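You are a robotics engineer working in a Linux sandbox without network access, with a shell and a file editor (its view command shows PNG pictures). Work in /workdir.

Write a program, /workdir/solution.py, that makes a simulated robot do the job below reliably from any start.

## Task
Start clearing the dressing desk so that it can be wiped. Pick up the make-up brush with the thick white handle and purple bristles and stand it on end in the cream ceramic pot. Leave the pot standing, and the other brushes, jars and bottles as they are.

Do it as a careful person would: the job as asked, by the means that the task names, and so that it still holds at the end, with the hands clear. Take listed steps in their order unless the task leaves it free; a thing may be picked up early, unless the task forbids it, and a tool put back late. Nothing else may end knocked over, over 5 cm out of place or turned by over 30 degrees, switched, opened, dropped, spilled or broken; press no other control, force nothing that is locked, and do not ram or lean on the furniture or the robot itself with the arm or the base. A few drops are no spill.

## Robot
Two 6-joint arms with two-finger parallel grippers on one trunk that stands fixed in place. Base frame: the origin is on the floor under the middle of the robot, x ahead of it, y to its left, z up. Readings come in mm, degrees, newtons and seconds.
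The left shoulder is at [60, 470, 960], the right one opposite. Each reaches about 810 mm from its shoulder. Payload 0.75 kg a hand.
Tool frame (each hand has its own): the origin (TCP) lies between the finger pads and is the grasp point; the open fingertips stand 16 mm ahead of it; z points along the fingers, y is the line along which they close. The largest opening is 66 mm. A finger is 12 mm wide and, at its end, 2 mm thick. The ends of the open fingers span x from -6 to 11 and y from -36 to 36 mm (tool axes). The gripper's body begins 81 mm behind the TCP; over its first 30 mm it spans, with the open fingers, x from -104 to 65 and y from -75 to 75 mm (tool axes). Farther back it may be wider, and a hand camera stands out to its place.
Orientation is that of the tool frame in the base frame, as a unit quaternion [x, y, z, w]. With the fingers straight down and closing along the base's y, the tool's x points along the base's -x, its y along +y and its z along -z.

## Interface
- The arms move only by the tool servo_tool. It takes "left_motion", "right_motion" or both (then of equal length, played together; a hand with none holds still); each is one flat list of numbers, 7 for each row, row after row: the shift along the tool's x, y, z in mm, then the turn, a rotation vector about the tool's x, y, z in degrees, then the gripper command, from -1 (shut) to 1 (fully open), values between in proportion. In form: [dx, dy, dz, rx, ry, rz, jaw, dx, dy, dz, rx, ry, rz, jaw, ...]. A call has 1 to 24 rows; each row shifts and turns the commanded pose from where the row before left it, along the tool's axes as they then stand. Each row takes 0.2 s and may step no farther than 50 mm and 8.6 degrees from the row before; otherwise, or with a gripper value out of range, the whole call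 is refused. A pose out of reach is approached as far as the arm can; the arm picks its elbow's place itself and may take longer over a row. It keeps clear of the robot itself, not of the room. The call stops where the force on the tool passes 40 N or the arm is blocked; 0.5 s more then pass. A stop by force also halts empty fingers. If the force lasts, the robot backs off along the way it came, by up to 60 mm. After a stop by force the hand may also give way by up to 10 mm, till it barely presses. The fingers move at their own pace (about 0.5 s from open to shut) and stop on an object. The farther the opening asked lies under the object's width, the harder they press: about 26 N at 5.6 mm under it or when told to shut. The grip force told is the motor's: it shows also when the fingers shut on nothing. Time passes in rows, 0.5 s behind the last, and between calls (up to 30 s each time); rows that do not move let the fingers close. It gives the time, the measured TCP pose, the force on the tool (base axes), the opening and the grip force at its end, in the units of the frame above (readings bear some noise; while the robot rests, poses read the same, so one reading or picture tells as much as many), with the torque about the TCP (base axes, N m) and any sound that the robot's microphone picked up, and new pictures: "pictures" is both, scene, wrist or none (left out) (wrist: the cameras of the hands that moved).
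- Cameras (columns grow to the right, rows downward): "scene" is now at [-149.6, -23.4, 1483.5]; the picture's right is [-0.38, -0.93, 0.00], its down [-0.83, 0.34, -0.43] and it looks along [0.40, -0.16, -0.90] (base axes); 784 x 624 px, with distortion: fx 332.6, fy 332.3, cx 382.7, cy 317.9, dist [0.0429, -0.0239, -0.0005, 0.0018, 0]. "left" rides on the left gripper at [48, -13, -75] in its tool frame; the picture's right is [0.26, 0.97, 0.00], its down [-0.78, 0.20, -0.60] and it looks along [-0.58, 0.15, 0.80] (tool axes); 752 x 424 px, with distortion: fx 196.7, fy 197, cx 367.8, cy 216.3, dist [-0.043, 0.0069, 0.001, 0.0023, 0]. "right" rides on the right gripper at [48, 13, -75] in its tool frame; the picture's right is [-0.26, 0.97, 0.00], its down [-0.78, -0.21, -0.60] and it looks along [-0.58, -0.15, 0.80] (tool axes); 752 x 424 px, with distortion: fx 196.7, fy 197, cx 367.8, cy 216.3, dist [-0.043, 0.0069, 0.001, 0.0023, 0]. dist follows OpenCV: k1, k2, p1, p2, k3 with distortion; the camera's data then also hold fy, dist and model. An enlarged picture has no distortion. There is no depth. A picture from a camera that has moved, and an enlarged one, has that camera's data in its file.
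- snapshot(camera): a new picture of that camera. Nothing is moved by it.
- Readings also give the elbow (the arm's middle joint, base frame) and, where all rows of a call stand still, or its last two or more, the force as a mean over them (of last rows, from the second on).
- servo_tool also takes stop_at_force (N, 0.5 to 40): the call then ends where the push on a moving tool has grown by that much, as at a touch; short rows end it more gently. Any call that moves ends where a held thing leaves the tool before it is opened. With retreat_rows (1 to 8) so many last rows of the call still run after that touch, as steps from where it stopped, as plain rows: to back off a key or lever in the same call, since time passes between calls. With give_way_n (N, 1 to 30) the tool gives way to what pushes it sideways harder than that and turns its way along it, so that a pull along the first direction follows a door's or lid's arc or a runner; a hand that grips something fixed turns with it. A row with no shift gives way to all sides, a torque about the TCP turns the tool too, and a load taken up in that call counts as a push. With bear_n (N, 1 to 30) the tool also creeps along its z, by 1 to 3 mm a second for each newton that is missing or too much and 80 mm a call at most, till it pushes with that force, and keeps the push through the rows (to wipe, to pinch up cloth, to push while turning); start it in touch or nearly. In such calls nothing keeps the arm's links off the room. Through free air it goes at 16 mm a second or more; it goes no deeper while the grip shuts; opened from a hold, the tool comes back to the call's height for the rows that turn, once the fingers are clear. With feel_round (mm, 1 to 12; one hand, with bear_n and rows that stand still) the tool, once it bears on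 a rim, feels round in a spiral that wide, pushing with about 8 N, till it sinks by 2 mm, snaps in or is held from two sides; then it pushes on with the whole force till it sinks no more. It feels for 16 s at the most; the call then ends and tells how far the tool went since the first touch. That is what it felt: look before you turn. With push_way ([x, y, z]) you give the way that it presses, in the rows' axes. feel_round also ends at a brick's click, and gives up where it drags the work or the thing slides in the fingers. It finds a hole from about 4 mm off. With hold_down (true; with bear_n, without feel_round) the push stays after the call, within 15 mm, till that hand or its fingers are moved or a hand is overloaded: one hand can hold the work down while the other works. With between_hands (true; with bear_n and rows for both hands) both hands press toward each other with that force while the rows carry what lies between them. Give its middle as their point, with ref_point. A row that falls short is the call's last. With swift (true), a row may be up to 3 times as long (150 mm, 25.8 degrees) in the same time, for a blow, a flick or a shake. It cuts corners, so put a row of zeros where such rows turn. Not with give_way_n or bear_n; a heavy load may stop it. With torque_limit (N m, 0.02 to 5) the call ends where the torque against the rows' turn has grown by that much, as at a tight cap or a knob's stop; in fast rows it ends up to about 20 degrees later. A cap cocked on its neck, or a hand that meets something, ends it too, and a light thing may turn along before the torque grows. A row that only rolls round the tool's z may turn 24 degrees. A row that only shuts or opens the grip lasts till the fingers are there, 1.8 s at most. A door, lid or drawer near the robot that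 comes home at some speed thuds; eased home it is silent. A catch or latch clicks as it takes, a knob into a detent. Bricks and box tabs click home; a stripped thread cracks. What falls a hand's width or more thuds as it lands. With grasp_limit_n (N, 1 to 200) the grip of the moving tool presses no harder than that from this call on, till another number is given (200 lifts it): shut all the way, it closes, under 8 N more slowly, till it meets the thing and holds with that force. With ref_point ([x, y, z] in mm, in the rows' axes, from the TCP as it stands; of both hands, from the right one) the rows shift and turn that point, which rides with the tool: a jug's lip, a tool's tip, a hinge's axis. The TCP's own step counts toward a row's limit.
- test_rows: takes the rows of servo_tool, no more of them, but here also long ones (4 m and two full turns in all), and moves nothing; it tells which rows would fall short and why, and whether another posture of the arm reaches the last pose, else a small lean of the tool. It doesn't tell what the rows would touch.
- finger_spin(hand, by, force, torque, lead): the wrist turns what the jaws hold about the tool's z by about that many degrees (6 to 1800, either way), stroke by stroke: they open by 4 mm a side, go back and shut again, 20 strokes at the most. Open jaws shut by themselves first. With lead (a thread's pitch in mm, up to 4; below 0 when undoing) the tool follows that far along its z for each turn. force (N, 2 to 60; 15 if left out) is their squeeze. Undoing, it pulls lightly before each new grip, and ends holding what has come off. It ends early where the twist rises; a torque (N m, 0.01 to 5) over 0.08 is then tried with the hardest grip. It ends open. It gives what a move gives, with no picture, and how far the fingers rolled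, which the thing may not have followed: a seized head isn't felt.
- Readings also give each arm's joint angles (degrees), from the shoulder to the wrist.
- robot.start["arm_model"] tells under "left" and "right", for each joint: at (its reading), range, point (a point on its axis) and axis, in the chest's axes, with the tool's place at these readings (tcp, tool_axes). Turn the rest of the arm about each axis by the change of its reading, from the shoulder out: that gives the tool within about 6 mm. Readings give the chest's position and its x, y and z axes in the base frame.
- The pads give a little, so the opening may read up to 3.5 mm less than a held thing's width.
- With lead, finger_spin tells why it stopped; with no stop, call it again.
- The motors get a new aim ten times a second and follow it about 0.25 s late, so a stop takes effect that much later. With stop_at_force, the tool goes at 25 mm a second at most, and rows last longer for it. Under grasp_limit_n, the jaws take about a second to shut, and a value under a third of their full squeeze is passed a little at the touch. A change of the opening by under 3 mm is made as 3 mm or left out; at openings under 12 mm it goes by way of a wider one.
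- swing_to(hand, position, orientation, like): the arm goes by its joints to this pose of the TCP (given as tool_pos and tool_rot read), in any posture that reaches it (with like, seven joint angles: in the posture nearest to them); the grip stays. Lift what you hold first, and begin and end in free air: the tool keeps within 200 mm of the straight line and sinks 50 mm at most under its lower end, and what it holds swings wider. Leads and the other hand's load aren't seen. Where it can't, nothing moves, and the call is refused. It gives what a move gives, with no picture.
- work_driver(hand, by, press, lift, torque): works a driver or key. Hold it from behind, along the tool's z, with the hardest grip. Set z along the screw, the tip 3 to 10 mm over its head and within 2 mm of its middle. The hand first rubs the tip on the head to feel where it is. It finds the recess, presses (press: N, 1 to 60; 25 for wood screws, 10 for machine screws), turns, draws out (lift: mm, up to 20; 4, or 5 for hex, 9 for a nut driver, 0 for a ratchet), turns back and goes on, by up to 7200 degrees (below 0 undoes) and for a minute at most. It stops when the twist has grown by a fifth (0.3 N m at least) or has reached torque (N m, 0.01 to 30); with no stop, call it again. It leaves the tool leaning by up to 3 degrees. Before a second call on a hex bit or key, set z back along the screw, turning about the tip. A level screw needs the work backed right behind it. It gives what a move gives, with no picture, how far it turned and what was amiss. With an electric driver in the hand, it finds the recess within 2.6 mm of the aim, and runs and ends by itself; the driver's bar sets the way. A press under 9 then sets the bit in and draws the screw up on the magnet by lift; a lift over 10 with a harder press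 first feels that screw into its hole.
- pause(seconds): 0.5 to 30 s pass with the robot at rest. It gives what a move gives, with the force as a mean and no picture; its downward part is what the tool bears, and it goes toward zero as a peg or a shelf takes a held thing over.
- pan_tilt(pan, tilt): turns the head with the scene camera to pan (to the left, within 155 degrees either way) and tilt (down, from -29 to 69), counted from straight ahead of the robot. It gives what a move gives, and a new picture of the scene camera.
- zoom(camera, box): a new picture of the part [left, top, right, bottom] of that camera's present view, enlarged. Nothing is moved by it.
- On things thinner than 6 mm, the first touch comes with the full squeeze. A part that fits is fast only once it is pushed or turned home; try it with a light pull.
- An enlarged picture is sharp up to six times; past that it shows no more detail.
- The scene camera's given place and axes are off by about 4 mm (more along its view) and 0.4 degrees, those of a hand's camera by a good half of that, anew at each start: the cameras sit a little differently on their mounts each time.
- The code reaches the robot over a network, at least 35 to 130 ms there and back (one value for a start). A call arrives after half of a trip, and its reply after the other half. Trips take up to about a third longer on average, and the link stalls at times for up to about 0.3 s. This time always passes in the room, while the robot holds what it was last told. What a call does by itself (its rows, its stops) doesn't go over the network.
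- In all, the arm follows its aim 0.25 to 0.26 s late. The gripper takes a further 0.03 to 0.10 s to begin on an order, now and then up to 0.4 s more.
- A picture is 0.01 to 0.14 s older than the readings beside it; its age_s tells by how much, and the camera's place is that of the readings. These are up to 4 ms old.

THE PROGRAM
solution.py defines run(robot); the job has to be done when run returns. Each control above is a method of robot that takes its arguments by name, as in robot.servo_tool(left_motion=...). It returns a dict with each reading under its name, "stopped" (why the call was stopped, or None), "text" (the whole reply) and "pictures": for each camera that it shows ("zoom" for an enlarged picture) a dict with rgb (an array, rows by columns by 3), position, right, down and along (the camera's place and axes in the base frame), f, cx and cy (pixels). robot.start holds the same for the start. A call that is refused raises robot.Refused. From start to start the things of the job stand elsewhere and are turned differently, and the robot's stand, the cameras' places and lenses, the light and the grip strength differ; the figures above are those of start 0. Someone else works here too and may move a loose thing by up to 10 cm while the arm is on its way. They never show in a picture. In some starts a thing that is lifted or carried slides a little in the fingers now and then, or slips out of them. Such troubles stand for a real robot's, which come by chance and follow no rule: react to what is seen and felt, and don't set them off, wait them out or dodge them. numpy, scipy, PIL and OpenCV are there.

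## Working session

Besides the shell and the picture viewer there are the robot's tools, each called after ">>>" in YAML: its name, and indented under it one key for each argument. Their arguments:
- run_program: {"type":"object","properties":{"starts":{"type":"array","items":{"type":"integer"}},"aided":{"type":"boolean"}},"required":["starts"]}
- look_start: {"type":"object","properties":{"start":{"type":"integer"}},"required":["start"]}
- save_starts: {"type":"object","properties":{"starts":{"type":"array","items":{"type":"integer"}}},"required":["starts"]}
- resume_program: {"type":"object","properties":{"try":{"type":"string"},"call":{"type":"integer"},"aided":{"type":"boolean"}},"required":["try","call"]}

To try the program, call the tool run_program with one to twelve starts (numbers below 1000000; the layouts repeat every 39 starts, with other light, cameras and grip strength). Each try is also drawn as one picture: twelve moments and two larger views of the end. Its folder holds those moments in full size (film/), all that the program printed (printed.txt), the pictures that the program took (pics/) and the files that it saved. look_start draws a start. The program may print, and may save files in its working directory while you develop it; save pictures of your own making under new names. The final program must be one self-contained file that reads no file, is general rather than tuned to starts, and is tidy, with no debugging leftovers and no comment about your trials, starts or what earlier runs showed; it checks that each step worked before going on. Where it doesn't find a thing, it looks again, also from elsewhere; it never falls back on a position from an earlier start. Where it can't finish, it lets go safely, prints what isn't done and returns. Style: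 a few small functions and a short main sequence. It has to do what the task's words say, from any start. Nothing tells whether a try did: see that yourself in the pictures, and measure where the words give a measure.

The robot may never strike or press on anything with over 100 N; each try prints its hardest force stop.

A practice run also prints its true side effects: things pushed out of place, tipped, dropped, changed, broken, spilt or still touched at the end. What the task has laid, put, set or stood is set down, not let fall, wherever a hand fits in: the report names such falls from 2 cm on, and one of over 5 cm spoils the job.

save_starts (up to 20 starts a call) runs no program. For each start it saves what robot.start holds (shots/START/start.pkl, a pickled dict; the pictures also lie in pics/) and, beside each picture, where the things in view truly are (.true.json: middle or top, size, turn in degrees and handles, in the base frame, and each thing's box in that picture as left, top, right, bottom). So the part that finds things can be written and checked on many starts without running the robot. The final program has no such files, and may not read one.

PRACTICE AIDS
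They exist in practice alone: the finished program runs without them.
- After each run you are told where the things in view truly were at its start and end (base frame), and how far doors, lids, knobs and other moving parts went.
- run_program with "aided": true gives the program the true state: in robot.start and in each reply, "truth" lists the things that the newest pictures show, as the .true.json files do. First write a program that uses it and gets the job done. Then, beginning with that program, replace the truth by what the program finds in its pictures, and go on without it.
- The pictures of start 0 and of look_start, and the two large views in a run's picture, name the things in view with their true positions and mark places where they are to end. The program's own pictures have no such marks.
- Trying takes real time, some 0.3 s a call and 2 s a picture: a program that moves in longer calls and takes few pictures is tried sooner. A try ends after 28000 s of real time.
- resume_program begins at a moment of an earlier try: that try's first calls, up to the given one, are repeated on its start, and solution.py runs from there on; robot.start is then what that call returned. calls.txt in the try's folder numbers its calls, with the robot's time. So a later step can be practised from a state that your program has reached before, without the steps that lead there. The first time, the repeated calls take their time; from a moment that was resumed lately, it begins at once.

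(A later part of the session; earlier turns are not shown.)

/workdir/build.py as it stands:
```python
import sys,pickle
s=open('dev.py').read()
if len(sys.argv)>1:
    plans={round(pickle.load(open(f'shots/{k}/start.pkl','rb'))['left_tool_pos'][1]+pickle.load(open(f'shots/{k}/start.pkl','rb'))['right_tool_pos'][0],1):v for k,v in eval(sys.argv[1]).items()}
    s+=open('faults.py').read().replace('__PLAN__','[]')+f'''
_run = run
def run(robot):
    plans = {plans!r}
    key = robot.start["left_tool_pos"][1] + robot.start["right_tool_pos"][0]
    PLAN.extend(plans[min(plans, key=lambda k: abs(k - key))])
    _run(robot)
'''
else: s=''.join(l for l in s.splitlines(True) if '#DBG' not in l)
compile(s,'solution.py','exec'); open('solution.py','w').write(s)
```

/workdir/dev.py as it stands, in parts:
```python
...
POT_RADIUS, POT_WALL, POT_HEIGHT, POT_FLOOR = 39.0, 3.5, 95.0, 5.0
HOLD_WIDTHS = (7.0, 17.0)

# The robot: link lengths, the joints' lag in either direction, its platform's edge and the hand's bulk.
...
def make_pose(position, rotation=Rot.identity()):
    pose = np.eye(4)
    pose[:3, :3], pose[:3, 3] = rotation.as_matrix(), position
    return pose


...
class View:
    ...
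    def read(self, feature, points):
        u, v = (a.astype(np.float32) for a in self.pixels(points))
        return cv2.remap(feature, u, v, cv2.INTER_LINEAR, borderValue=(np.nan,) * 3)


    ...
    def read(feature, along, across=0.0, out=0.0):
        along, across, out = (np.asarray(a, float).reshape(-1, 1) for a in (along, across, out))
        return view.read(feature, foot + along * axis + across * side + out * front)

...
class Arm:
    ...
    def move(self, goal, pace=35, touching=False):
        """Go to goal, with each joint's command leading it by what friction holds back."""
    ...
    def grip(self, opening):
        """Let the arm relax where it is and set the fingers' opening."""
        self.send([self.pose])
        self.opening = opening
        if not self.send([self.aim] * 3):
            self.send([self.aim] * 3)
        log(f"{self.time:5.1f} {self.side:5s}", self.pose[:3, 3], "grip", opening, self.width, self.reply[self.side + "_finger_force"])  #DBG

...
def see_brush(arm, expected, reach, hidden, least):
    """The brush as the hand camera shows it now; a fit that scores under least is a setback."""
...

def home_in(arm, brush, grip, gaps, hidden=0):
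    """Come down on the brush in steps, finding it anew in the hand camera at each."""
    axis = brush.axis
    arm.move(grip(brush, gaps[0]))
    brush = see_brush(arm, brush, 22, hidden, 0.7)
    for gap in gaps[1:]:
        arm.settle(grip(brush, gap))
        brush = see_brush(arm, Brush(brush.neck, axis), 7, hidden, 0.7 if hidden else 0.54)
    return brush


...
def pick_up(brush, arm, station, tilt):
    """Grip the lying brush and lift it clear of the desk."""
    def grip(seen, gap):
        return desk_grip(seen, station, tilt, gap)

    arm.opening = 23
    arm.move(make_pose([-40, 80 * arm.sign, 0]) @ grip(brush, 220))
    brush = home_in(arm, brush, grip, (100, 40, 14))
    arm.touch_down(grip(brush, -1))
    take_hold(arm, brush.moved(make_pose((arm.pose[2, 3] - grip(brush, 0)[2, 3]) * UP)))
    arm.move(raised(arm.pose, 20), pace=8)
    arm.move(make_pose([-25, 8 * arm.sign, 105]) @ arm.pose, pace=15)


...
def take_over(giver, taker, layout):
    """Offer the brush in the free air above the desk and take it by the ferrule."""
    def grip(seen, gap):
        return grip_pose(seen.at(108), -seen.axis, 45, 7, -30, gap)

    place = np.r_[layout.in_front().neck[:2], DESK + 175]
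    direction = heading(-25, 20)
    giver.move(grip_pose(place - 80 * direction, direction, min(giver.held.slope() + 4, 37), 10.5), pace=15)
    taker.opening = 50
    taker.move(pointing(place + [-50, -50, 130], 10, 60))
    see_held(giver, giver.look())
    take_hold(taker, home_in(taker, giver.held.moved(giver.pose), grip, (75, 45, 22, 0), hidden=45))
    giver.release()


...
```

View /workdir/pics/first.png

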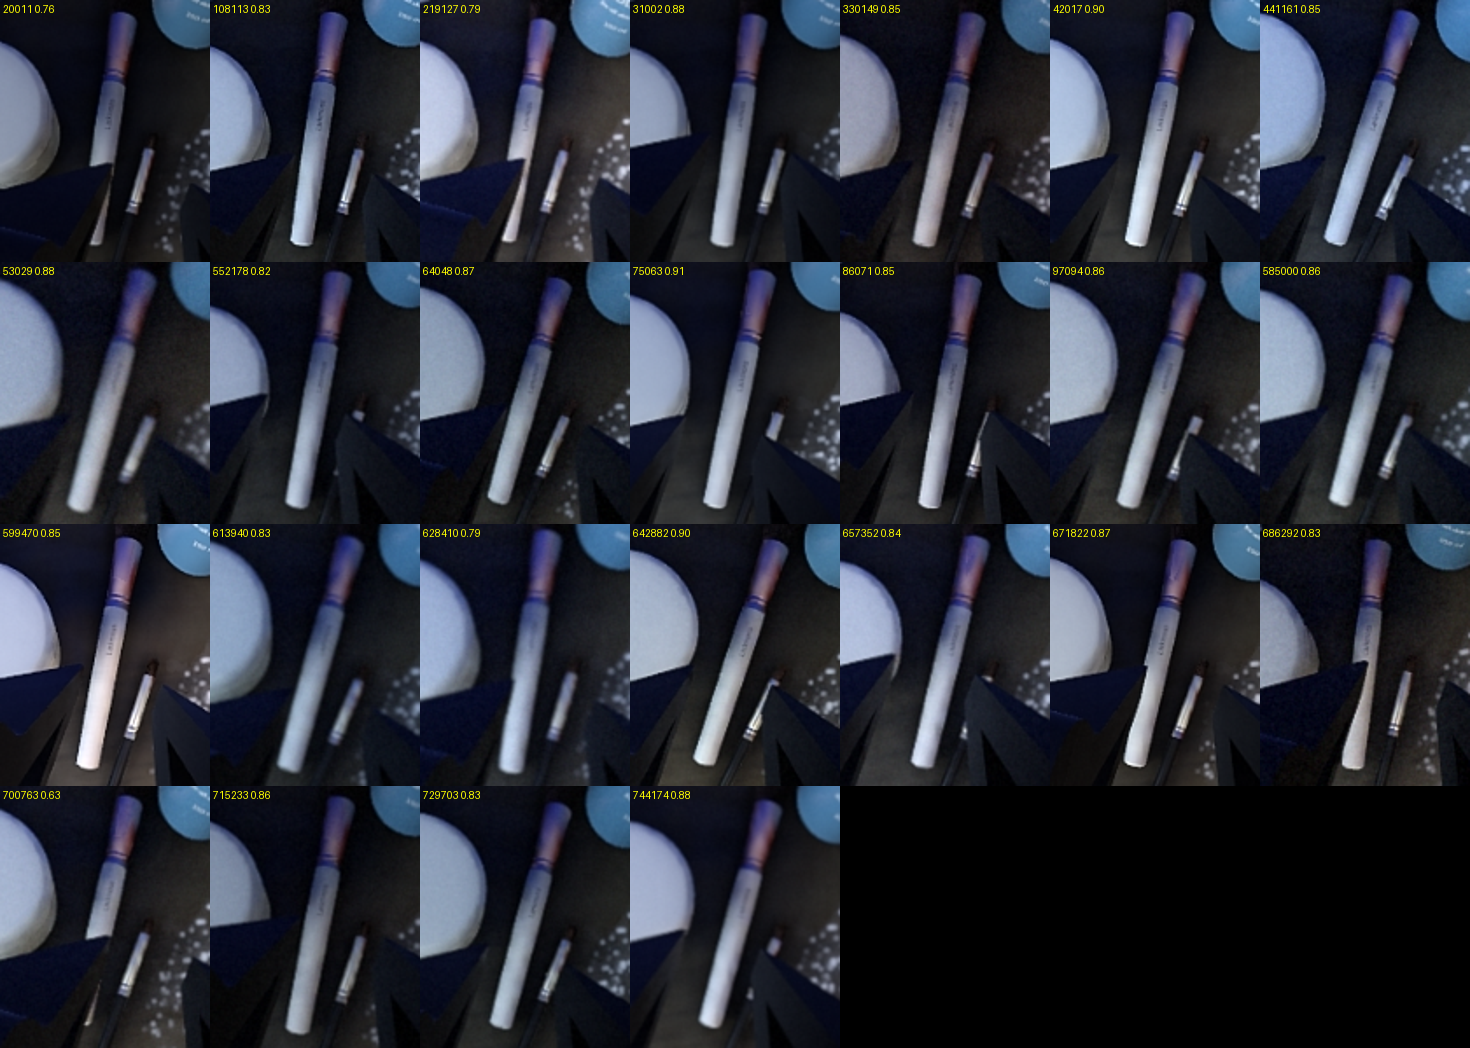

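```bash
cd /workdir && cp dev.py dev_025.py && cp solution.py solution_025.py && python3 - <<'E'
s=open('dev.py').read()
def rep(a,b):
    global s
    assert s.count(a)==1,(a,s.count(a))
    s=s.replace(a,b)
rep('''def home_in(arm, brush, grip, gaps, hidden=0):
    """Come down on the brush in steps, finding it anew in the hand camera at each."""
    axis = brush.axis
    arm.move(grip(brush, gaps[0]))
    brush = see_brush(arm, brush, 22, hidden, 0.7)
''','''def home_in(arm, brush, grip, gaps, opening, hidden=0):
    """Come down on the brush in steps, finding it anew in the hand camera at each.

    The fingers go to opening only after the first look, so that they do not hide the brush.
    """
    axis = brush.axis
    arm.move(grip(brush, gaps[0]))
    brush = see_brush(arm, brush, 22, hidden, 0.7)
    arm.opening = opening
''')
rep('''    arm.opening = 23
    arm.move(make_pose([-40, 80 * arm.sign, 0]) @ grip(brush, 220))
    brush = home_in(arm, brush, grip, (100, 40, 14))
''','''    arm.opening = WIDE
    arm.move(make_pose([-40, 80 * arm.sign, 0]) @ grip(brush, 220))
    brush = home_in(arm, brush, grip, (100, 40, 14), NARROW)
''')
rep('''    taker.opening = 50
''','''    taker.opening = WIDE
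''')
rep('''grip, (75, 45, 22, 0), hidden=45))''','''grip, (75, 45, 22, 0), WIDE, hidden=45))''')
rep('''HOLD_WIDTHS = (7.0, 17.0)
''','''
# The fingers' opening in free air, among the things on the desk, and when they hold the brush.
WIDE, NARROW, HOLD_WIDTHS = 50.0, 23.0, (7.0, 17.0)
''')
open('dev.py','w').write(s)
E
cp dev.py solution.py; python3 -c "compile(open('/workdir/solution.py').read(),'s','exec')"; grep -n "home_in" dev.py faults.py
```

```text
dev.py:585:def home_in(arm, brush, grip, gaps, opening, hidden=0):
dev.py:631:    brush = home_in(arm, brush, grip, (100, 40, 14), NARROW)
dev.py:672:    take_hold(taker, home_in(taker, giver.held.moved(giver.pose), grip, (75, 45, 22, 0), WIDE, hidden=45))
```

>>> run_program:
  starts: [700763,20011,758645,773115,787585,802055,816525,830995]
  aided: false

```text
start 700763: the program ran to its end; ended at 75 s after 62 calls; force stops 0; side effects: none; picture: runs/026_start700763/film.png
truly, at the start (base frame, mm): blush brush middle [481.0, -29.0, 757.0], turned 160.0 degrees; brush pot middle [376.0, -175.0, 798.0], turned -65.0 degrees; lotion pump middle [533.0, -89.0, 907.0], slid to -0.0 (shut 0.0, open 9.0); face powder jar lid middle [476.0, 34.0, 791.0], turned -100.0 degrees; eyeliner pen middle [341.0, 99.0, 754.0], turned -34.0 degrees; toner cap middle [518.0, -167.0, 903.0], turned -90.0 degrees; lip brush middle [395.0, -17.0, 753.0], turned 153.0 degrees; face powder jar middle [476.0, 34.0, 769.0], turned -100.0 degrees; cleansing balm jar lid middle [498.0, 106.0, 790.0], turned -90.0 degrees; eyeliner pen cap middle [307.0, 119.0, 754.0], turned -30.0 degrees; powder brush middle [418.0, 150.0, 757.0], turned 120.0 degrees; lotion pump bottle middle [531.0, -88.0, 822.0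], turned -90.0 degrees; cleansing balm jar middle [498.0, 106.0, 767.0], turned -90.0 degrees; face cream jar lid middle [496.0, 180.0, 793.0], turned -70.0 degrees; toner bottle middle [518.0, -167.0, 827.0], turned -90.0 degrees; foundation cap middle [492.0, 233.0, 804.0], turned -84.0 degrees
truly, at the end (base frame, mm): blush brush middle [392.0, -176.0, 825.0], turned 11.0 degrees; brush pot middle [376.0, -175.0, 798.0], turned -65.0 degrees; lip liner middle [371.0, 240.0, 754.0], turned -173.0 degrees; lip balm middle [399.0, 285.0, 757.0], turned -174.0 degrees; toner cap middle [518.0, -167.0, 903.0], turned -90.0 degrees; eyeliner brush middle [404.0, 333.0, 753.0], turned -37.0 degrees; lip liner cap middle [404.0, 245.0, 754.0], turned -172.0 degrees; eyeliner pen cap middle [307.0, 119.0, 754.0], turned -30.0 degrees; lip balm cap middle [423.0, 289.0, 757.0], turned -169.0 degrees; tissue pack middle [556.0, -412.0, 1144.0], turned -89.0 degrees; foundation cap middle [492.0, 233.0, 804.0], turned -84.0 degrees; eyebrow brush middle [449.0, 269.0, 756.0], turned -85.0 degrees; eyebrow pencil cap middle [405.0, 427.0, 755.0], turned 54.0 degrees; eyeshadow brush middle [442.0, 335.0, 755.0], turned 157.0 degrees; eyeliner pen middle [341.0, 99.0, 754.0], turned -34.0 degrees; eyebrow pencil middle [432.0, 412.0, 755.0], turned 58.0 degrees
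truly, parts that move: lotion pump slides from 0 (shut) to 9 (open) mm: -0 at the start, -0 to -0 on the way, -0 at the end
The brush stands in the pot.

start 20011: the program ran to its end; ended at 76 s after 63 calls; force stops 0; side effects: none; picture: runs/026_start20011/film.png
truly, at the start (base frame, mm): blush brush middle [531.0, 22.0, 757.0], turned 160.0 degrees; brush pot middle [338.0, -126.0, 798.0], turned 66.0 degrees; toner cap middle [568.0, -117.0, 903.0], turned -90.0 degrees; eyeliner pen middle [391.0, 149.0, 754.0], turned -34.0 degrees; eyeliner pen cap middle [357.0, 169.0, 754.0], turned -30.0 degrees; lotion pump middle [583.0, -38.0, 907.0], slid to -0.0 (shut 0.0, open 9.0); face powder jar lid middle [526.0, 84.0, 791.0], turned -100.0 degrees; tissue pack middle [606.0, -362.0, 1144.0], turned -89.0 degrees; lip brush middle [445.0, 33.0, 753.0], turned 153.0 degrees; powder brush middle [468.0, 200.0, 757.0], turned 120.0 degrees; face powder jar middle [526.0, 84.0, 769.0], turned -100.0 degrees; cleansing balm jar lid middle [548.0, 157.0, 790.0], turned -90.0 degrees; toner bottle middle [568.0, -117.0, 827.0], turned -90.0 degrees; face cream jar lid middle [546.0, 230.0, 793.0], turned -70.0 degrees; cleansing balm jar middle [548.0, 157.0, 767.0], turned -90.0 degrees; lotion pump bottle middle [581.0, -38.0, 822.0], turned -90.0 degrees
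truly, at the end (base frame, mm): blush brush middle [352.0, -131.0, 825.0], turned 170.0 degrees; brush pot middle [338.0, -126.0, 798.0], turned 66.0 degrees; eyeliner pen cap middle [357.0, 169.0, 754.0], turned -30.0 degrees; lip liner middle [421.0, 290.0, 754.0], turned -173.0 degrees; lip balm middle [449.0, 335.0, 757.0], turned -174.0 degrees; lip liner cap middle [454.0, 295.0, 754.0], turned -172.0 degrees; eyeliner pen middle [391.0, 149.0, 754.0], turned -34.0 degrees; tissue pack middle [606.0, -362.0, 1144.0], turned -89.0 degrees; eyeliner brush middle [454.0, 383.0, 753.0], turned -37.0 degrees; lip balm cap middle [473.0, 340.0, 757.0], turned -169.0 degrees; eyebrow brush middle [499.0, 319.0, 756.0], turned -85.0 degrees; foundation cap middle [542.0, 283.0, 804.0], turned -84.0 degrees; toner cap middle [568.0, -117.0, 903.0], turned -90.0 degrees; powder brush middle [468.0, 200.0, 757.0], turned 120.0 degrees; face cream jar lid middle [546.0, 230.0, 793.0], turned -70.0 degrees; eyeshadow brush middle [492.0, 385.0, 755.0], turned 157.0 degrees
truly, parts that move: lotion pump slides from 0 (shut) to 9 (open) mm: -0 at the start, -0 to -0 on the way, -0 at the end
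The brush stands in the pot.

start 758645: the program ran to its end; ended at 76 s after 62 calls; force stops 0; side effects: none; picture: runs/026_start758645/film.png
truly, at the start (base frame, mm): blush brush middle [531.0, -79.0, 757.0], turned 160.0 degrees; brush pot middle [386.0, -231.0, 798.0], turned 56.0 degrees; toner cap middle [568.0, -217.0, 903.0], turned -90.0 degrees; lotion pump middle [583.0, -139.0, 907.0], slid to -0.0 (shut 0.0, open 9.0); tissue pack middle [606.0, -462.0, 1144.0], turned -89.0 degrees; eyebrow pencil cap middle [455.0, 377.0, 755.0], turned 54.0 degrees; toner bottle middle [568.0, -217.0, 827.0], turned -90.0 degrees; eyebrow pencil middle [482.0, 362.0, 755.0], turned 58.0 degrees; lotion pump bottle middle [581.0, -138.0, 822.0], turned -90.0 degrees; curtain middle [591.0, 526.0, 1214.0], its own corners [[681.0, 602.0, 775.0], [651.0, 385.0, 774.0], [690.0, 290.0, 1900.0], [659.0, 700.0, 1900.0]], 6% lying open; pencil drawer middle [350.0, 391.0, 691.0], slid to 68.0 (shut 0.0, open 190.0); lip brush middle [445.0, -67.0, 753.0], turned 153.0 degrees; lipstick cap middle [715.0, 785.0, 800.0], turned -73.0 degrees; eyeliner brush middle [454.0, 283.0, 753.0], turned -37.0 degrees; face powder jar lid middle [526.0, -16.0, 791.0], turned -100.0 degrees; lipstick middle [715.0, 785.0, 782.0], turned -73.0 degrees
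truly, at the end (base frame, mm): blush brush middle [400.0, -230.0, 825.0], turned 121.0 degrees; brush pot middle [386.0, -231.0, 798.0], turned 56.0 degrees; lip liner middle [421.0, 190.0, 754.0], turned -173.0 degrees; lip balm middle [449.0, 235.0, 757.0], turned -174.0 degrees; eyeliner brush middle [454.0, 283.0, 753.0], turned -37.0 degrees; toner cap middle [568.0, -217.0, 903.0], turned -90.0 degrees; eyebrow pencil cap middle [455.0, 377.0, 755.0], turned 54.0 degrees; lip liner cap middle [454.0, 195.0, 754.0], turned -172.0 degrees; lip balm cap middle [473.0, 239.0, 757.0], turned -169.0 degrees; pencil drawer middle [350.0, 391.0, 691.0], slid to 68.0 (shut 0.0, open 190.0); eyebrow pencil middle [482.0, 362.0, 755.0], turned 58.0 degrees; eyeliner pen cap middle [357.0, 69.0, 754.0], turned -30.0 degrees; eyebrow brush middle [499.0, 219.0, 756.0], turned -85.0 degrees; eyeshadow brush middle [492.0, 285.0, 755.0], turned 157.0 degrees; lotion pump middle [583.0, -139.0, 907.0], slid to -0.0 (shut 0.0, open 9.0); foundation cap middle [542.0, 183.0, 804.0], turned -84.0 degrees
truly, parts that move: lotion pump slides from 0 (shut) to 9 (open) mm: -0 at the start, -0 to -0 on the way, -0 at the end; pencil drawer slides from 0 (shut) to 190 (open) mm: 68 at the start, 68 to 68 on the way, 68 at the end
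The brush stands in the pot.

start 773115: the program ran to its end; ended at 71 s after 61 calls; force stops 0; side effects: none; picture: runs/026_start773115/film.png
truly, at the start (base frame, mm): blush brush middle [481.0, -79.0, 757.0], turned 160.0 degrees; brush pot middle [411.0, -223.0, 798.0], turned -6.0 degrees; eyeliner pen cap middle [307.0, 69.0, 754.0], turned -30.0 degrees; eyeliner pen middle [341.0, 49.0, 754.0], turned -34.0 degrees; tissue pack middle [556.0, -462.0, 1144.0], turned -89.0 degrees; face powder jar lid middle [476.0, -16.0, 791.0], turned -100.0 degrees; powder brush middle [418.0, 100.0, 757.0], turned 120.0 degrees; cleansing balm jar lid middle [498.0, 56.0, 790.0], turned -90.0 degrees; lip liner middle [371.0, 190.0, 754.0], turned -173.0 degrees; lotion pump middle [533.0, -139.0, 907.0], slid to -0.0 (shut 0.0, open 9.0); lip brush middle [395.0, -67.0, 753.0], turned 153.0 degrees; toner cap middle [518.0, -217.0, 903.0], turned -90.0 degrees; face cream jar lid middle [496.0, 130.0, 793.0], turned -70.0 degrees; face powder jar middle [476.0, -16.0, 769.0], turned -100.0 degrees; foundation cap middle [492.0, 183.0, 804.0], turned -84.0 degrees; lip liner cap middle [404.0, 195.0, 754.0], turned -172.0 degrees
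truly, at the end (base frame, mm): blush brush middle [423.0, -231.0, 825.0], turned 168.0 degrees; brush pot middle [411.0, -223.0, 798.0], turned -6.0 degrees; toner cap middle [518.0, -217.0, 903.0], turned -90.0 degrees; lip balm middle [399.0, 235.0, 757.0], turned -174.0 degrees; eyeliner brush middle [404.0, 283.0, 753.0], turned -37.0 degrees; lip liner middle [371.0, 190.0, 754.0], turned -173.0 degrees; eyebrow pencil cap middle [405.0, 377.0, 755.0], turned 54.0 degrees; lip balm cap middle [423.0, 239.0, 757.0], turned -169.0 degrees; lip liner cap middle [404.0, 195.0, 754.0], turned -172.0 degrees; eyebrow pencil middle [432.0, 362.0, 755.0], turned 58.0 degrees; eyebrow brush middle [449.0, 219.0, 756.0], turned -85.0 degrees; eyeshadow brush middle [442.0, 285.0, 755.0], turned 157.0 degrees; lotion pump middle [533.0, -139.0, 907.0], slid to -0.0 (shut 0.0, open 9.0); foundation cap middle [492.0, 183.0, 804.0], turned -84.0 degrees; toner bottle middle [518.0, -217.0, 827.0], turned -90.0 degrees; tissue pack middle [556.0, -462.0, 1144.0], turned -89.0 degrees
truly, parts that move: lotion pump slides from 0 (shut) to 9 (open) mm: -0 at the start, -0 to -0 on the way, -0 at the end
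The brush stands in the pot.

start 787585: the program ran to its end; ended at 72 s after 61 calls; force stops 0; side effects: none; picture: runs/026_start787585/film.png
truly, at the start (base frame, mm): blush brush middle [431.0, -79.0, 757.0], turned 160.0 degrees; brush pot middle [255.0, -178.0, 798.0], turned 40.0 degrees; lotion pump middle [483.0, -139.0, 907.0], slid to -0.0 (shut 0.0, open 9.0); face powder jar lid middle [426.0, -16.0, 791.0], turned -100.0 degrees; tissue pack middle [506.0, -462.0, 1144.0], turned -89.0 degrees; toner cap middle [468.0, -217.0, 903.0], turned -90.0 degrees; eyeliner pen middle [291.0, 49.0, 754.0], turned -34.0 degrees; eyeliner pen cap middle [257.0, 69.0, 754.0], turned -30.0 degrees; cleansing balm jar lid middle [448.0, 56.0, 790.0], turned -90.0 degrees; lip brush middle [345.0, -67.0, 753.0], turned 153.0 degrees; face powder jar middle [426.0, -16.0, 769.0], turned -100.0 degrees; powder brush middle [368.0, 100.0, 757.0], turned 120.0 degrees; face cream jar lid middle [446.0, 130.0, 793.0], turned -70.0 degrees; cleansing balm jar middle [448.0, 56.0, 767.0], turned -90.0 degrees; lotion pump bottle middle [481.0, -138.0, 822.0], turned -90.0 degrees; foundation cap middle [442.0, 183.0, 804.0], turned -84.0 degrees
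truly, at the end (base frame, mm): blush brush middle [269.0, -171.0, 825.0], turned 72.0 degrees; brush pot middle [255.0, -178.0, 798.0], turned 40.0 degrees; toner cap middle [468.0, -217.0, 903.0], turned -90.0 degrees; lip balm middle [349.0, 235.0, 757.0], turned -174.0 degrees; eyeliner brush middle [354.0, 283.0, 753.0], turned -37.0 degrees; lotion pump middle [483.0, -139.0, 907.0], slid to -0.0 (shut 0.0, open 9.0); lip liner middle [321.0, 190.0, 754.0], turned -173.0 degrees; lip balm cap middle [373.0, 239.0, 757.0], turned -169.0 degrees; tissue pack middle [506.0, -462.0, 1144.0], turned -89.0 degrees; eyebrow pencil cap middle [355.0, 377.0, 755.0], turned 54.0 degrees; toner bottle middle [468.0, -217.0, 827.0], turned -90.0 degrees; lip liner cap middle [354.0, 195.0, 754.0], turned -172.0 degrees; foundation cap middle [442.0, 183.0, 804.0], turned -84.0 degrees; eyeshadow brush middle [392.0, 285.0, 755.0], turned 157.0 degrees; eyebrow pencil middle [382.0, 362.0, 755.0], turned 58.0 degrees; eyebrow brush middle [399.0, 219.0, 756.0], turned -85.0 degrees
truly, parts that move: lotion pump slides from 0 (shut) to 9 (open) mm: -0 at the start, -0 to -0 on the way, -0 at the end
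The brush stands in the pot.

start 802055: the program ran to its end; ended at 72 s after 62 calls; force stops 0; side effects: none; picture: runs/026_start802055/film.png
truly, at the start (base frame, mm): blush brush middle [481.0, -28.0, 757.0], turned 160.0 degrees; brush pot middle [290.0, -167.0, 798.0], turned 75.0 degrees; lotion pump middle [533.0, -88.0, 907.0], slid to -0.0 (shut 0.0, open 9.0); face powder jar lid middle [476.0, 34.0, 791.0], turned -100.0 degrees; tissue pack middle [556.0, -412.0, 1144.0], turned -89.0 degrees; toner cap middle [518.0, -167.0, 903.0], turned -90.0 degrees; eyeliner pen middle [341.0, 99.0, 754.0], turned -34.0 degrees; cleansing balm jar lid middle [498.0, 107.0, 790.0], turned -90.0 degrees; eyeliner pen cap middle [307.0, 119.0, 754.0], turned -30.0 degrees; face powder jar middle [476.0, 34.0, 769.0], turned -100.0 degrees; lip brush middle [395.0, -17.0, 753.0], turned 153.0 degrees; powder brush middle [418.0, 150.0, 757.0], turned 120.0 degrees; face cream jar lid middle [496.0, 180.0, 793.0], turned -70.0 degrees; cleansing balm jar middle [498.0, 107.0, 767.0], turned -90.0 degrees; lotion pump bottle middle [531.0, -88.0, 822.0], turned -90.0 degrees; foundation cap middle [492.0, 233.0, 804.0], turned -84.0 degrees
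truly, at the end (base frame, mm): blush brush middle [304.0, -173.0, 825.0], turned -123.0 degrees; brush pot middle [290.0, -167.0, 798.0], turned 75.0 degrees; lip liner middle [371.0, 240.0, 754.0], turned -173.0 degrees; lip balm middle [399.0, 285.0, 757.0], turned -174.0 degrees; toner cap middle [518.0, -167.0, 903.0], turned -90.0 degrees; eyeliner brush middle [404.0, 333.0, 753.0], turned -37.0 degrees; lip liner cap middle [404.0, 245.0, 754.0], turned -172.0 degrees; lip balm cap middle [423.0, 290.0, 757.0], turned -169.0 degrees; tissue pack middle [556.0, -412.0, 1144.0], turned -89.0 degrees; eyeliner pen cap middle [307.0, 119.0, 754.0], turned -30.0 degrees; eyebrow brush middle [449.0, 269.0, 756.0], turned -85.0 degrees; foundation cap middle [492.0, 233.0, 804.0], turned -84.0 degrees; eyebrow pencil cap middle [405.0, 427.0, 755.0], turned 54.0 degrees; eyeshadow brush middle [442.0, 335.0, 755.0], turned 157.0 degrees; eyebrow pencil middle [432.0, 412.0, 755.0], turned 58.0 degrees; eyeliner pen middle [341.0, 99.0, 754.0], turned -34.0 degrees
truly, parts that move: lotion pump slides from 0 (shut) to 9 (open) mm: -0 at the start, -0 to -0 on the way, -0 at the end
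The brush stands in the pot.

start 816525: the program ran to its end; ended at 75 s after 61 calls; force stops 0; side effects: none; picture: runs/026_start816525/film.png
truly, at the start (base frame, mm): blush brush middle [431.0, -29.0, 757.0], turned 160.0 degrees; brush pot middle [320.0, -172.0, 798.0], turned -49.0 degrees; lotion pump middle [483.0, -89.0, 907.0], slid to -0.0 (shut 0.0, open 9.0); toner cap middle [468.0, -167.0, 903.0], turned -90.0 degrees; tissue pack middle [506.0, -412.0, 1144.0], turned -89.0 degrees; face powder jar lid middle [426.0, 34.0, 791.0], turned -100.0 degrees; cleansing balm jar lid middle [448.0, 106.0, 790.0], turned -90.0 degrees; face cream jar lid middle [446.0, 180.0, 793.0], turned -70.0 degrees; face powder jar middle [426.0, 34.0, 769.0], turned -100.0 degrees; powder brush middle [368.0, 150.0, 757.0], turned 120.0 degrees; eyeliner pen middle [291.0, 99.0, 754.0], turned -34.0 degrees; cleansing balm jar middle [448.0, 106.0, 767.0], turned -90.0 degrees; foundation cap middle [442.0, 233.0, 804.0], turned -84.0 degrees; eyeliner pen cap middle [257.0, 119.0, 754.0], turned -30.0 degrees; lip brush middle [345.0, -17.0, 753.0], turned 153.0 degrees; face cream jar middle [446.0, 180.0, 770.0], turned -70.0 degrees
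truly, at the end (base frame, mm): blush brush middle [334.0, -164.0, 825.0], turned 99.0 degrees; brush pot middle [320.0, -172.0, 798.0], turned -49.0 degrees; toner cap middle [468.0, -167.0, 903.0], turned -90.0 degrees; lip liner middle [321.0, 240.0, 754.0], turned -173.0 degrees; tissue pack middle [506.0, -412.0, 1144.0], turned -89.0 degrees; lip balm middle [349.0, 285.0, 757.0], turned -174.0 degrees; eyeliner brush middle [354.0, 333.0, 753.0], turned -37.0 degrees; lip liner cap middle [354.0, 245.0, 754.0], turned -172.0 degrees; foundation cap middle [442.0, 233.0, 804.0], turned -84.0 degrees; lip balm cap middle [373.0, 289.0, 757.0], turned -169.0 degrees; eyebrow brush middle [399.0, 269.0, 756.0], turned -85.0 degrees; eyeshadow brush middle [392.0, 335.0, 755.0], turned 157.0 degrees; eyeliner pen cap middle [257.0, 119.0, 754.0], turned -30.0 degrees; eyebrow pencil cap middle [355.0, 427.0, 755.0], turned 54.0 degrees; face cream jar lid middle [446.0, 180.0, 793.0], turned -70.0 degrees; lotion pump middle [483.0, -89.0, 907.0], slid to -0.0 (shut 0.0, open 9.0)
truly, parts that move: lotion pump slides from 0 (shut) to 9 (open) mm: -0 at the start, -0 to -0 on the way, -0 at the end
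The brush stands in the pot.

start 830995: the program ran to its end; ended at 69 s after 59 calls; force stops 0; side effects: none; picture: runs/026_start830995/film.png
truly, at the start (base frame, mm): blush brush middle [431.0, -79.0, 757.0], turned 160.0 degrees; brush pot middle [355.0, -216.0, 798.0], turned -179.0 degrees; toner cap middle [468.0, -217.0, 903.0], turned -90.0 degrees; lotion pump middle [483.0, -139.0, 907.0], slid to -0.0 (shut 0.0, open 9.0); face powder jar lid middle [426.0, -16.0, 791.0], turned -100.0 degrees; cleansing balm jar lid middle [448.0, 56.0, 790.0], turned -90.0 degrees; face cream jar lid middle [446.0, 130.0, 793.0], turned -70.0 degrees; face powder jar middle [426.0, -16.0, 769.0], turned -100.0 degrees; powder brush middle [368.0, 100.0, 757.0], turned 120.0 degrees; tissue pack middle [506.0, -462.0, 1144.0], turned -89.0 degrees; cleansing balm jar middle [448.0, 56.0, 767.0], turned -90.0 degrees; eyeliner pen middle [291.0, 49.0, 754.0], turned -34.0 degrees; foundation cap middle [442.0, 183.0, 804.0], turned -84.0 degrees; face cream jar middle [446.0, 130.0, 770.0], turned -70.0 degrees; lip brush middle [345.0, -67.0, 753.0], turned 153.0 degrees; eyeliner pen cap middle [257.0, 69.0, 754.0], turned -30.0 degrees
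truly, at the end (base frame, mm): blush brush middle [368.0, -222.0, 825.0], turned 86.0 degrees; brush pot middle [355.0, -216.0, 798.0], turned -179.0 degrees; toner cap middle [468.0, -217.0, 903.0], turned -90.0 degrees; lip balm middle [349.0, 235.0, 757.0], turned -174.0 degrees; eyeliner brush middle [354.0, 283.0, 753.0], turned -37.0 degrees; lotion pump middle [483.0, -139.0, 907.0], slid to -0.0 (shut 0.0, open 9.0); tissue pack middle [506.0, -462.0, 1144.0], turned -89.0 degrees; lip liner middle [321.0, 190.0, 754.0], turned -173.0 degrees; lip balm cap middle [373.0, 239.0, 757.0], turned -169.0 degrees; toner bottle middle [468.0, -217.0, 827.0], turned -90.0 degrees; eyebrow pencil cap middle [355.0, 377.0, 755.0], turned 54.0 degrees; lip liner cap middle [354.0, 195.0, 754.0], turned -172.0 degrees; foundation cap middle [442.0, 183.0, 804.0], turned -84.0 degrees; eyeshadow brush middle [392.0, 285.0, 755.0], turned 157.0 degrees; eyebrow pencil middle [382.0, 362.0, 755.0], turned 58.0 degrees; eyebrow brush middle [399.0, 219.0, 756.0], turned -85.0 degrees
truly, parts that move: lotion pump slides from 0 (shut) to 9 (open) mm: -0 at the start, -0 to -0 on the way, -0 at the end
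The brush stands in the pot.
```

```bash
cd /workdir && python3 summ.py 026; grep -h "finger offset" runs/026_*/log.txt | awk '{printf "%s ", $NF}'
```

```text
tart20011  p86
    L87(522,21,az-18) l76 <misfits [ 0. 307. 0. 0. 244.]> b87/16 b86/4 b75/3 z7 G11.5 H72(s28>26,t30>38) b79/15 b81/2 b79/2 b79/1 G12.9 H86(s108>109,t49>48) P61(-77,-10,30) H84(s109>109,t48>49) P72(-60,0,36) P66(-1,2,-62) p85 l60 l60 s70
tart700763  p84
    L89(482,-26,az-20) l77 <misfits [ 0. 182. 0. 0. 120.]> b84/15 b84/3 b67/2 z7 G11.8 H73(s26>24,t31>37) b83/28 b88/4 b86/1 b83/0 G13.4 H83(s108>107,t45>47) P64(-87,21,38) H81(s107>107,t47>47) P77(-50,1,27) P65(0,-7,-63) p82 l59 l55 s73
tart758645  p70
    L86(532,-75,az-19) l76 <misfits [ 0. 218. 34. 92. 146.]> b81/11 b82/2 b77/1 z2 G11.9 H72(s28>28,t33>33) b83/13 b83/3 b84/2 b84/1 G13.8 H81(s108>109,t44>44) P64(-63,14,50) H82(s109>110,t44>44) P67(-56,1,23) P70(-12,1,-68) p67 l57 l59 s71
tart773115  p71
    L91(478,-75,az-20) l78 <misfits [ 0. 144. 0. 29. 101.]> b84/4 b80/3 b72/1 z5 G11.7 H74(s29>28,t33>36) b82/14 b82/2 b83/1 b82/1 G13.6 H85(s110>111,t45>46) P57(-86,10,37) H84(s111>111,t46>46) P63(-53,-3,26) P50(-2,-5,-62) p70 l57 l60 s75
tart787585  p73
    L91(430,-80,az-19) l79 <misfits [ 0. 144. 0. 0. 101.]> b86/11 b86/4 b77/2 z4 G11.8 H76(s27>27,t33>36) b83/20 b84/1 b83/2 b81/1 G13.3 H90(s109>109,t44>47) P66(-80,-4,35) H87(s109>109,t47>47) P69(-53,0,26) P59(0,-3,-65) p65 l56 l57 s76
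tart802055  p66
    L88(486,-26,az-19) l80 <misfits [ 0. 193. 0. 0. 129.]> b88/12 b83/5 b62/2 z4 G12.1 H74(s28>26,t32>38) b82/15 b83/2 b84/1 b82/1 G13.6 H83(s109>109,t44>46) P68(-68,6,44) H83(s109>110,t46>46) P72(-54,-2,27) P68(-5,-1,-65) p65 l52 l56 s71
tart816525  p53
    L86(438,-28,az-19) l79 <misfits [ 0. 144. 0. 0. 101.]> b89/12 b83/5 b74/2 z3 G11.9 H75(s27>24,t34>38) b85/23 b86/2 b87/1 b84/1 G13.3 H83(s110>110,t40>47) P70(-71,13,39) H85(s110>110,t47>47) P72(-53,-6,24) P76(-7,-6,-65) p54 l61 l59 s68
tart830995  p69
    L91(430,-84,az-20) l79 <misfits [ 0. 144. 0. 0. 101.]> b88/8 b82/7 b71/3 z3 G11.9 H74(s25>23,t34>38) b83/13 b81/6 b81/1 b82/2 G11.9 H87(s110>111,t45>52) P62(-67,-9,39) H85(s110>110,t52>52) P68(-55,4,26) P61(-2,2,-62) p67 l58 l60 s69
0.78 0.93 0.78 0.89 0.74 0.47 0.73 0.89 0.75 0.86 0.78 0.88 0.76 0.93 0.8 0.88 
```

```bash
cd /workdir && python3 build.py && awk 'length>120{print FILENAME":"FNR": "length}' solution.py; grep -c "DBG\|truth\|pickle\|open(" solution.py; grep -n "#" solution.py; diff solution_025.py solution.py; md5sum solution.py
```

```text
0
13:# The desk's height and the part of it that is searched.
17:# The brush (where its parts end, counted from the foot) and the pot.
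22:# The fingers' opening in free air, among the things on the desk, and when they hold the brush.
25:# The robot: link lengths, the joints' lag in either direction, its platform's edge and the hand's bulk.
78:# Geometry
114:# Vision
345:# Arms
500:# The job
21c21,23
< HOLD_WIDTHS = (7.0, 17.0)
---
> 
> # The fingers' opening in free air, among the things on the desk, and when they hold the brush.
> WIDE, NARROW, HOLD_WIDTHS = 50.0, 23.0, (7.0, 17.0)
559,560c561,565
< def home_in(arm, brush, grip, gaps, hidden=0):
<     """Come down on the brush in steps, finding it anew in the hand camera at each."""
---
> def home_in(arm, brush, grip, gaps, opening, hidden=0):
>     """Come down on the brush in steps, finding it anew in the hand camera at each.
> 
>     The fingers go to opening only after the first look, so that they do not hide the brush.
>     """
563a569
>     arm.opening = opening
597c603
<     arm.opening = 23
---
>     arm.opening = WIDE
599c605
<     brush = home_in(arm, brush, grip, (100, 40, 14))
---
>     brush = home_in(arm, brush, grip, (100, 40, 14), NARROW)
637c643
<     taker.opening = 50
---
>     taker.opening = WIDE
640c646
<     take_hold(taker, home_in(taker, giver.held.moved(giver.pose), grip, (75, 45, 22, 0), hidden=45))
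---
>     take_hold(taker, home_in(taker, giver.held.moved(giver.pose), grip, (75, 45, 22, 0), WIDE, hidden=45))
bcc2f4fcca1a056004fab72688a858eb  solution.py
```

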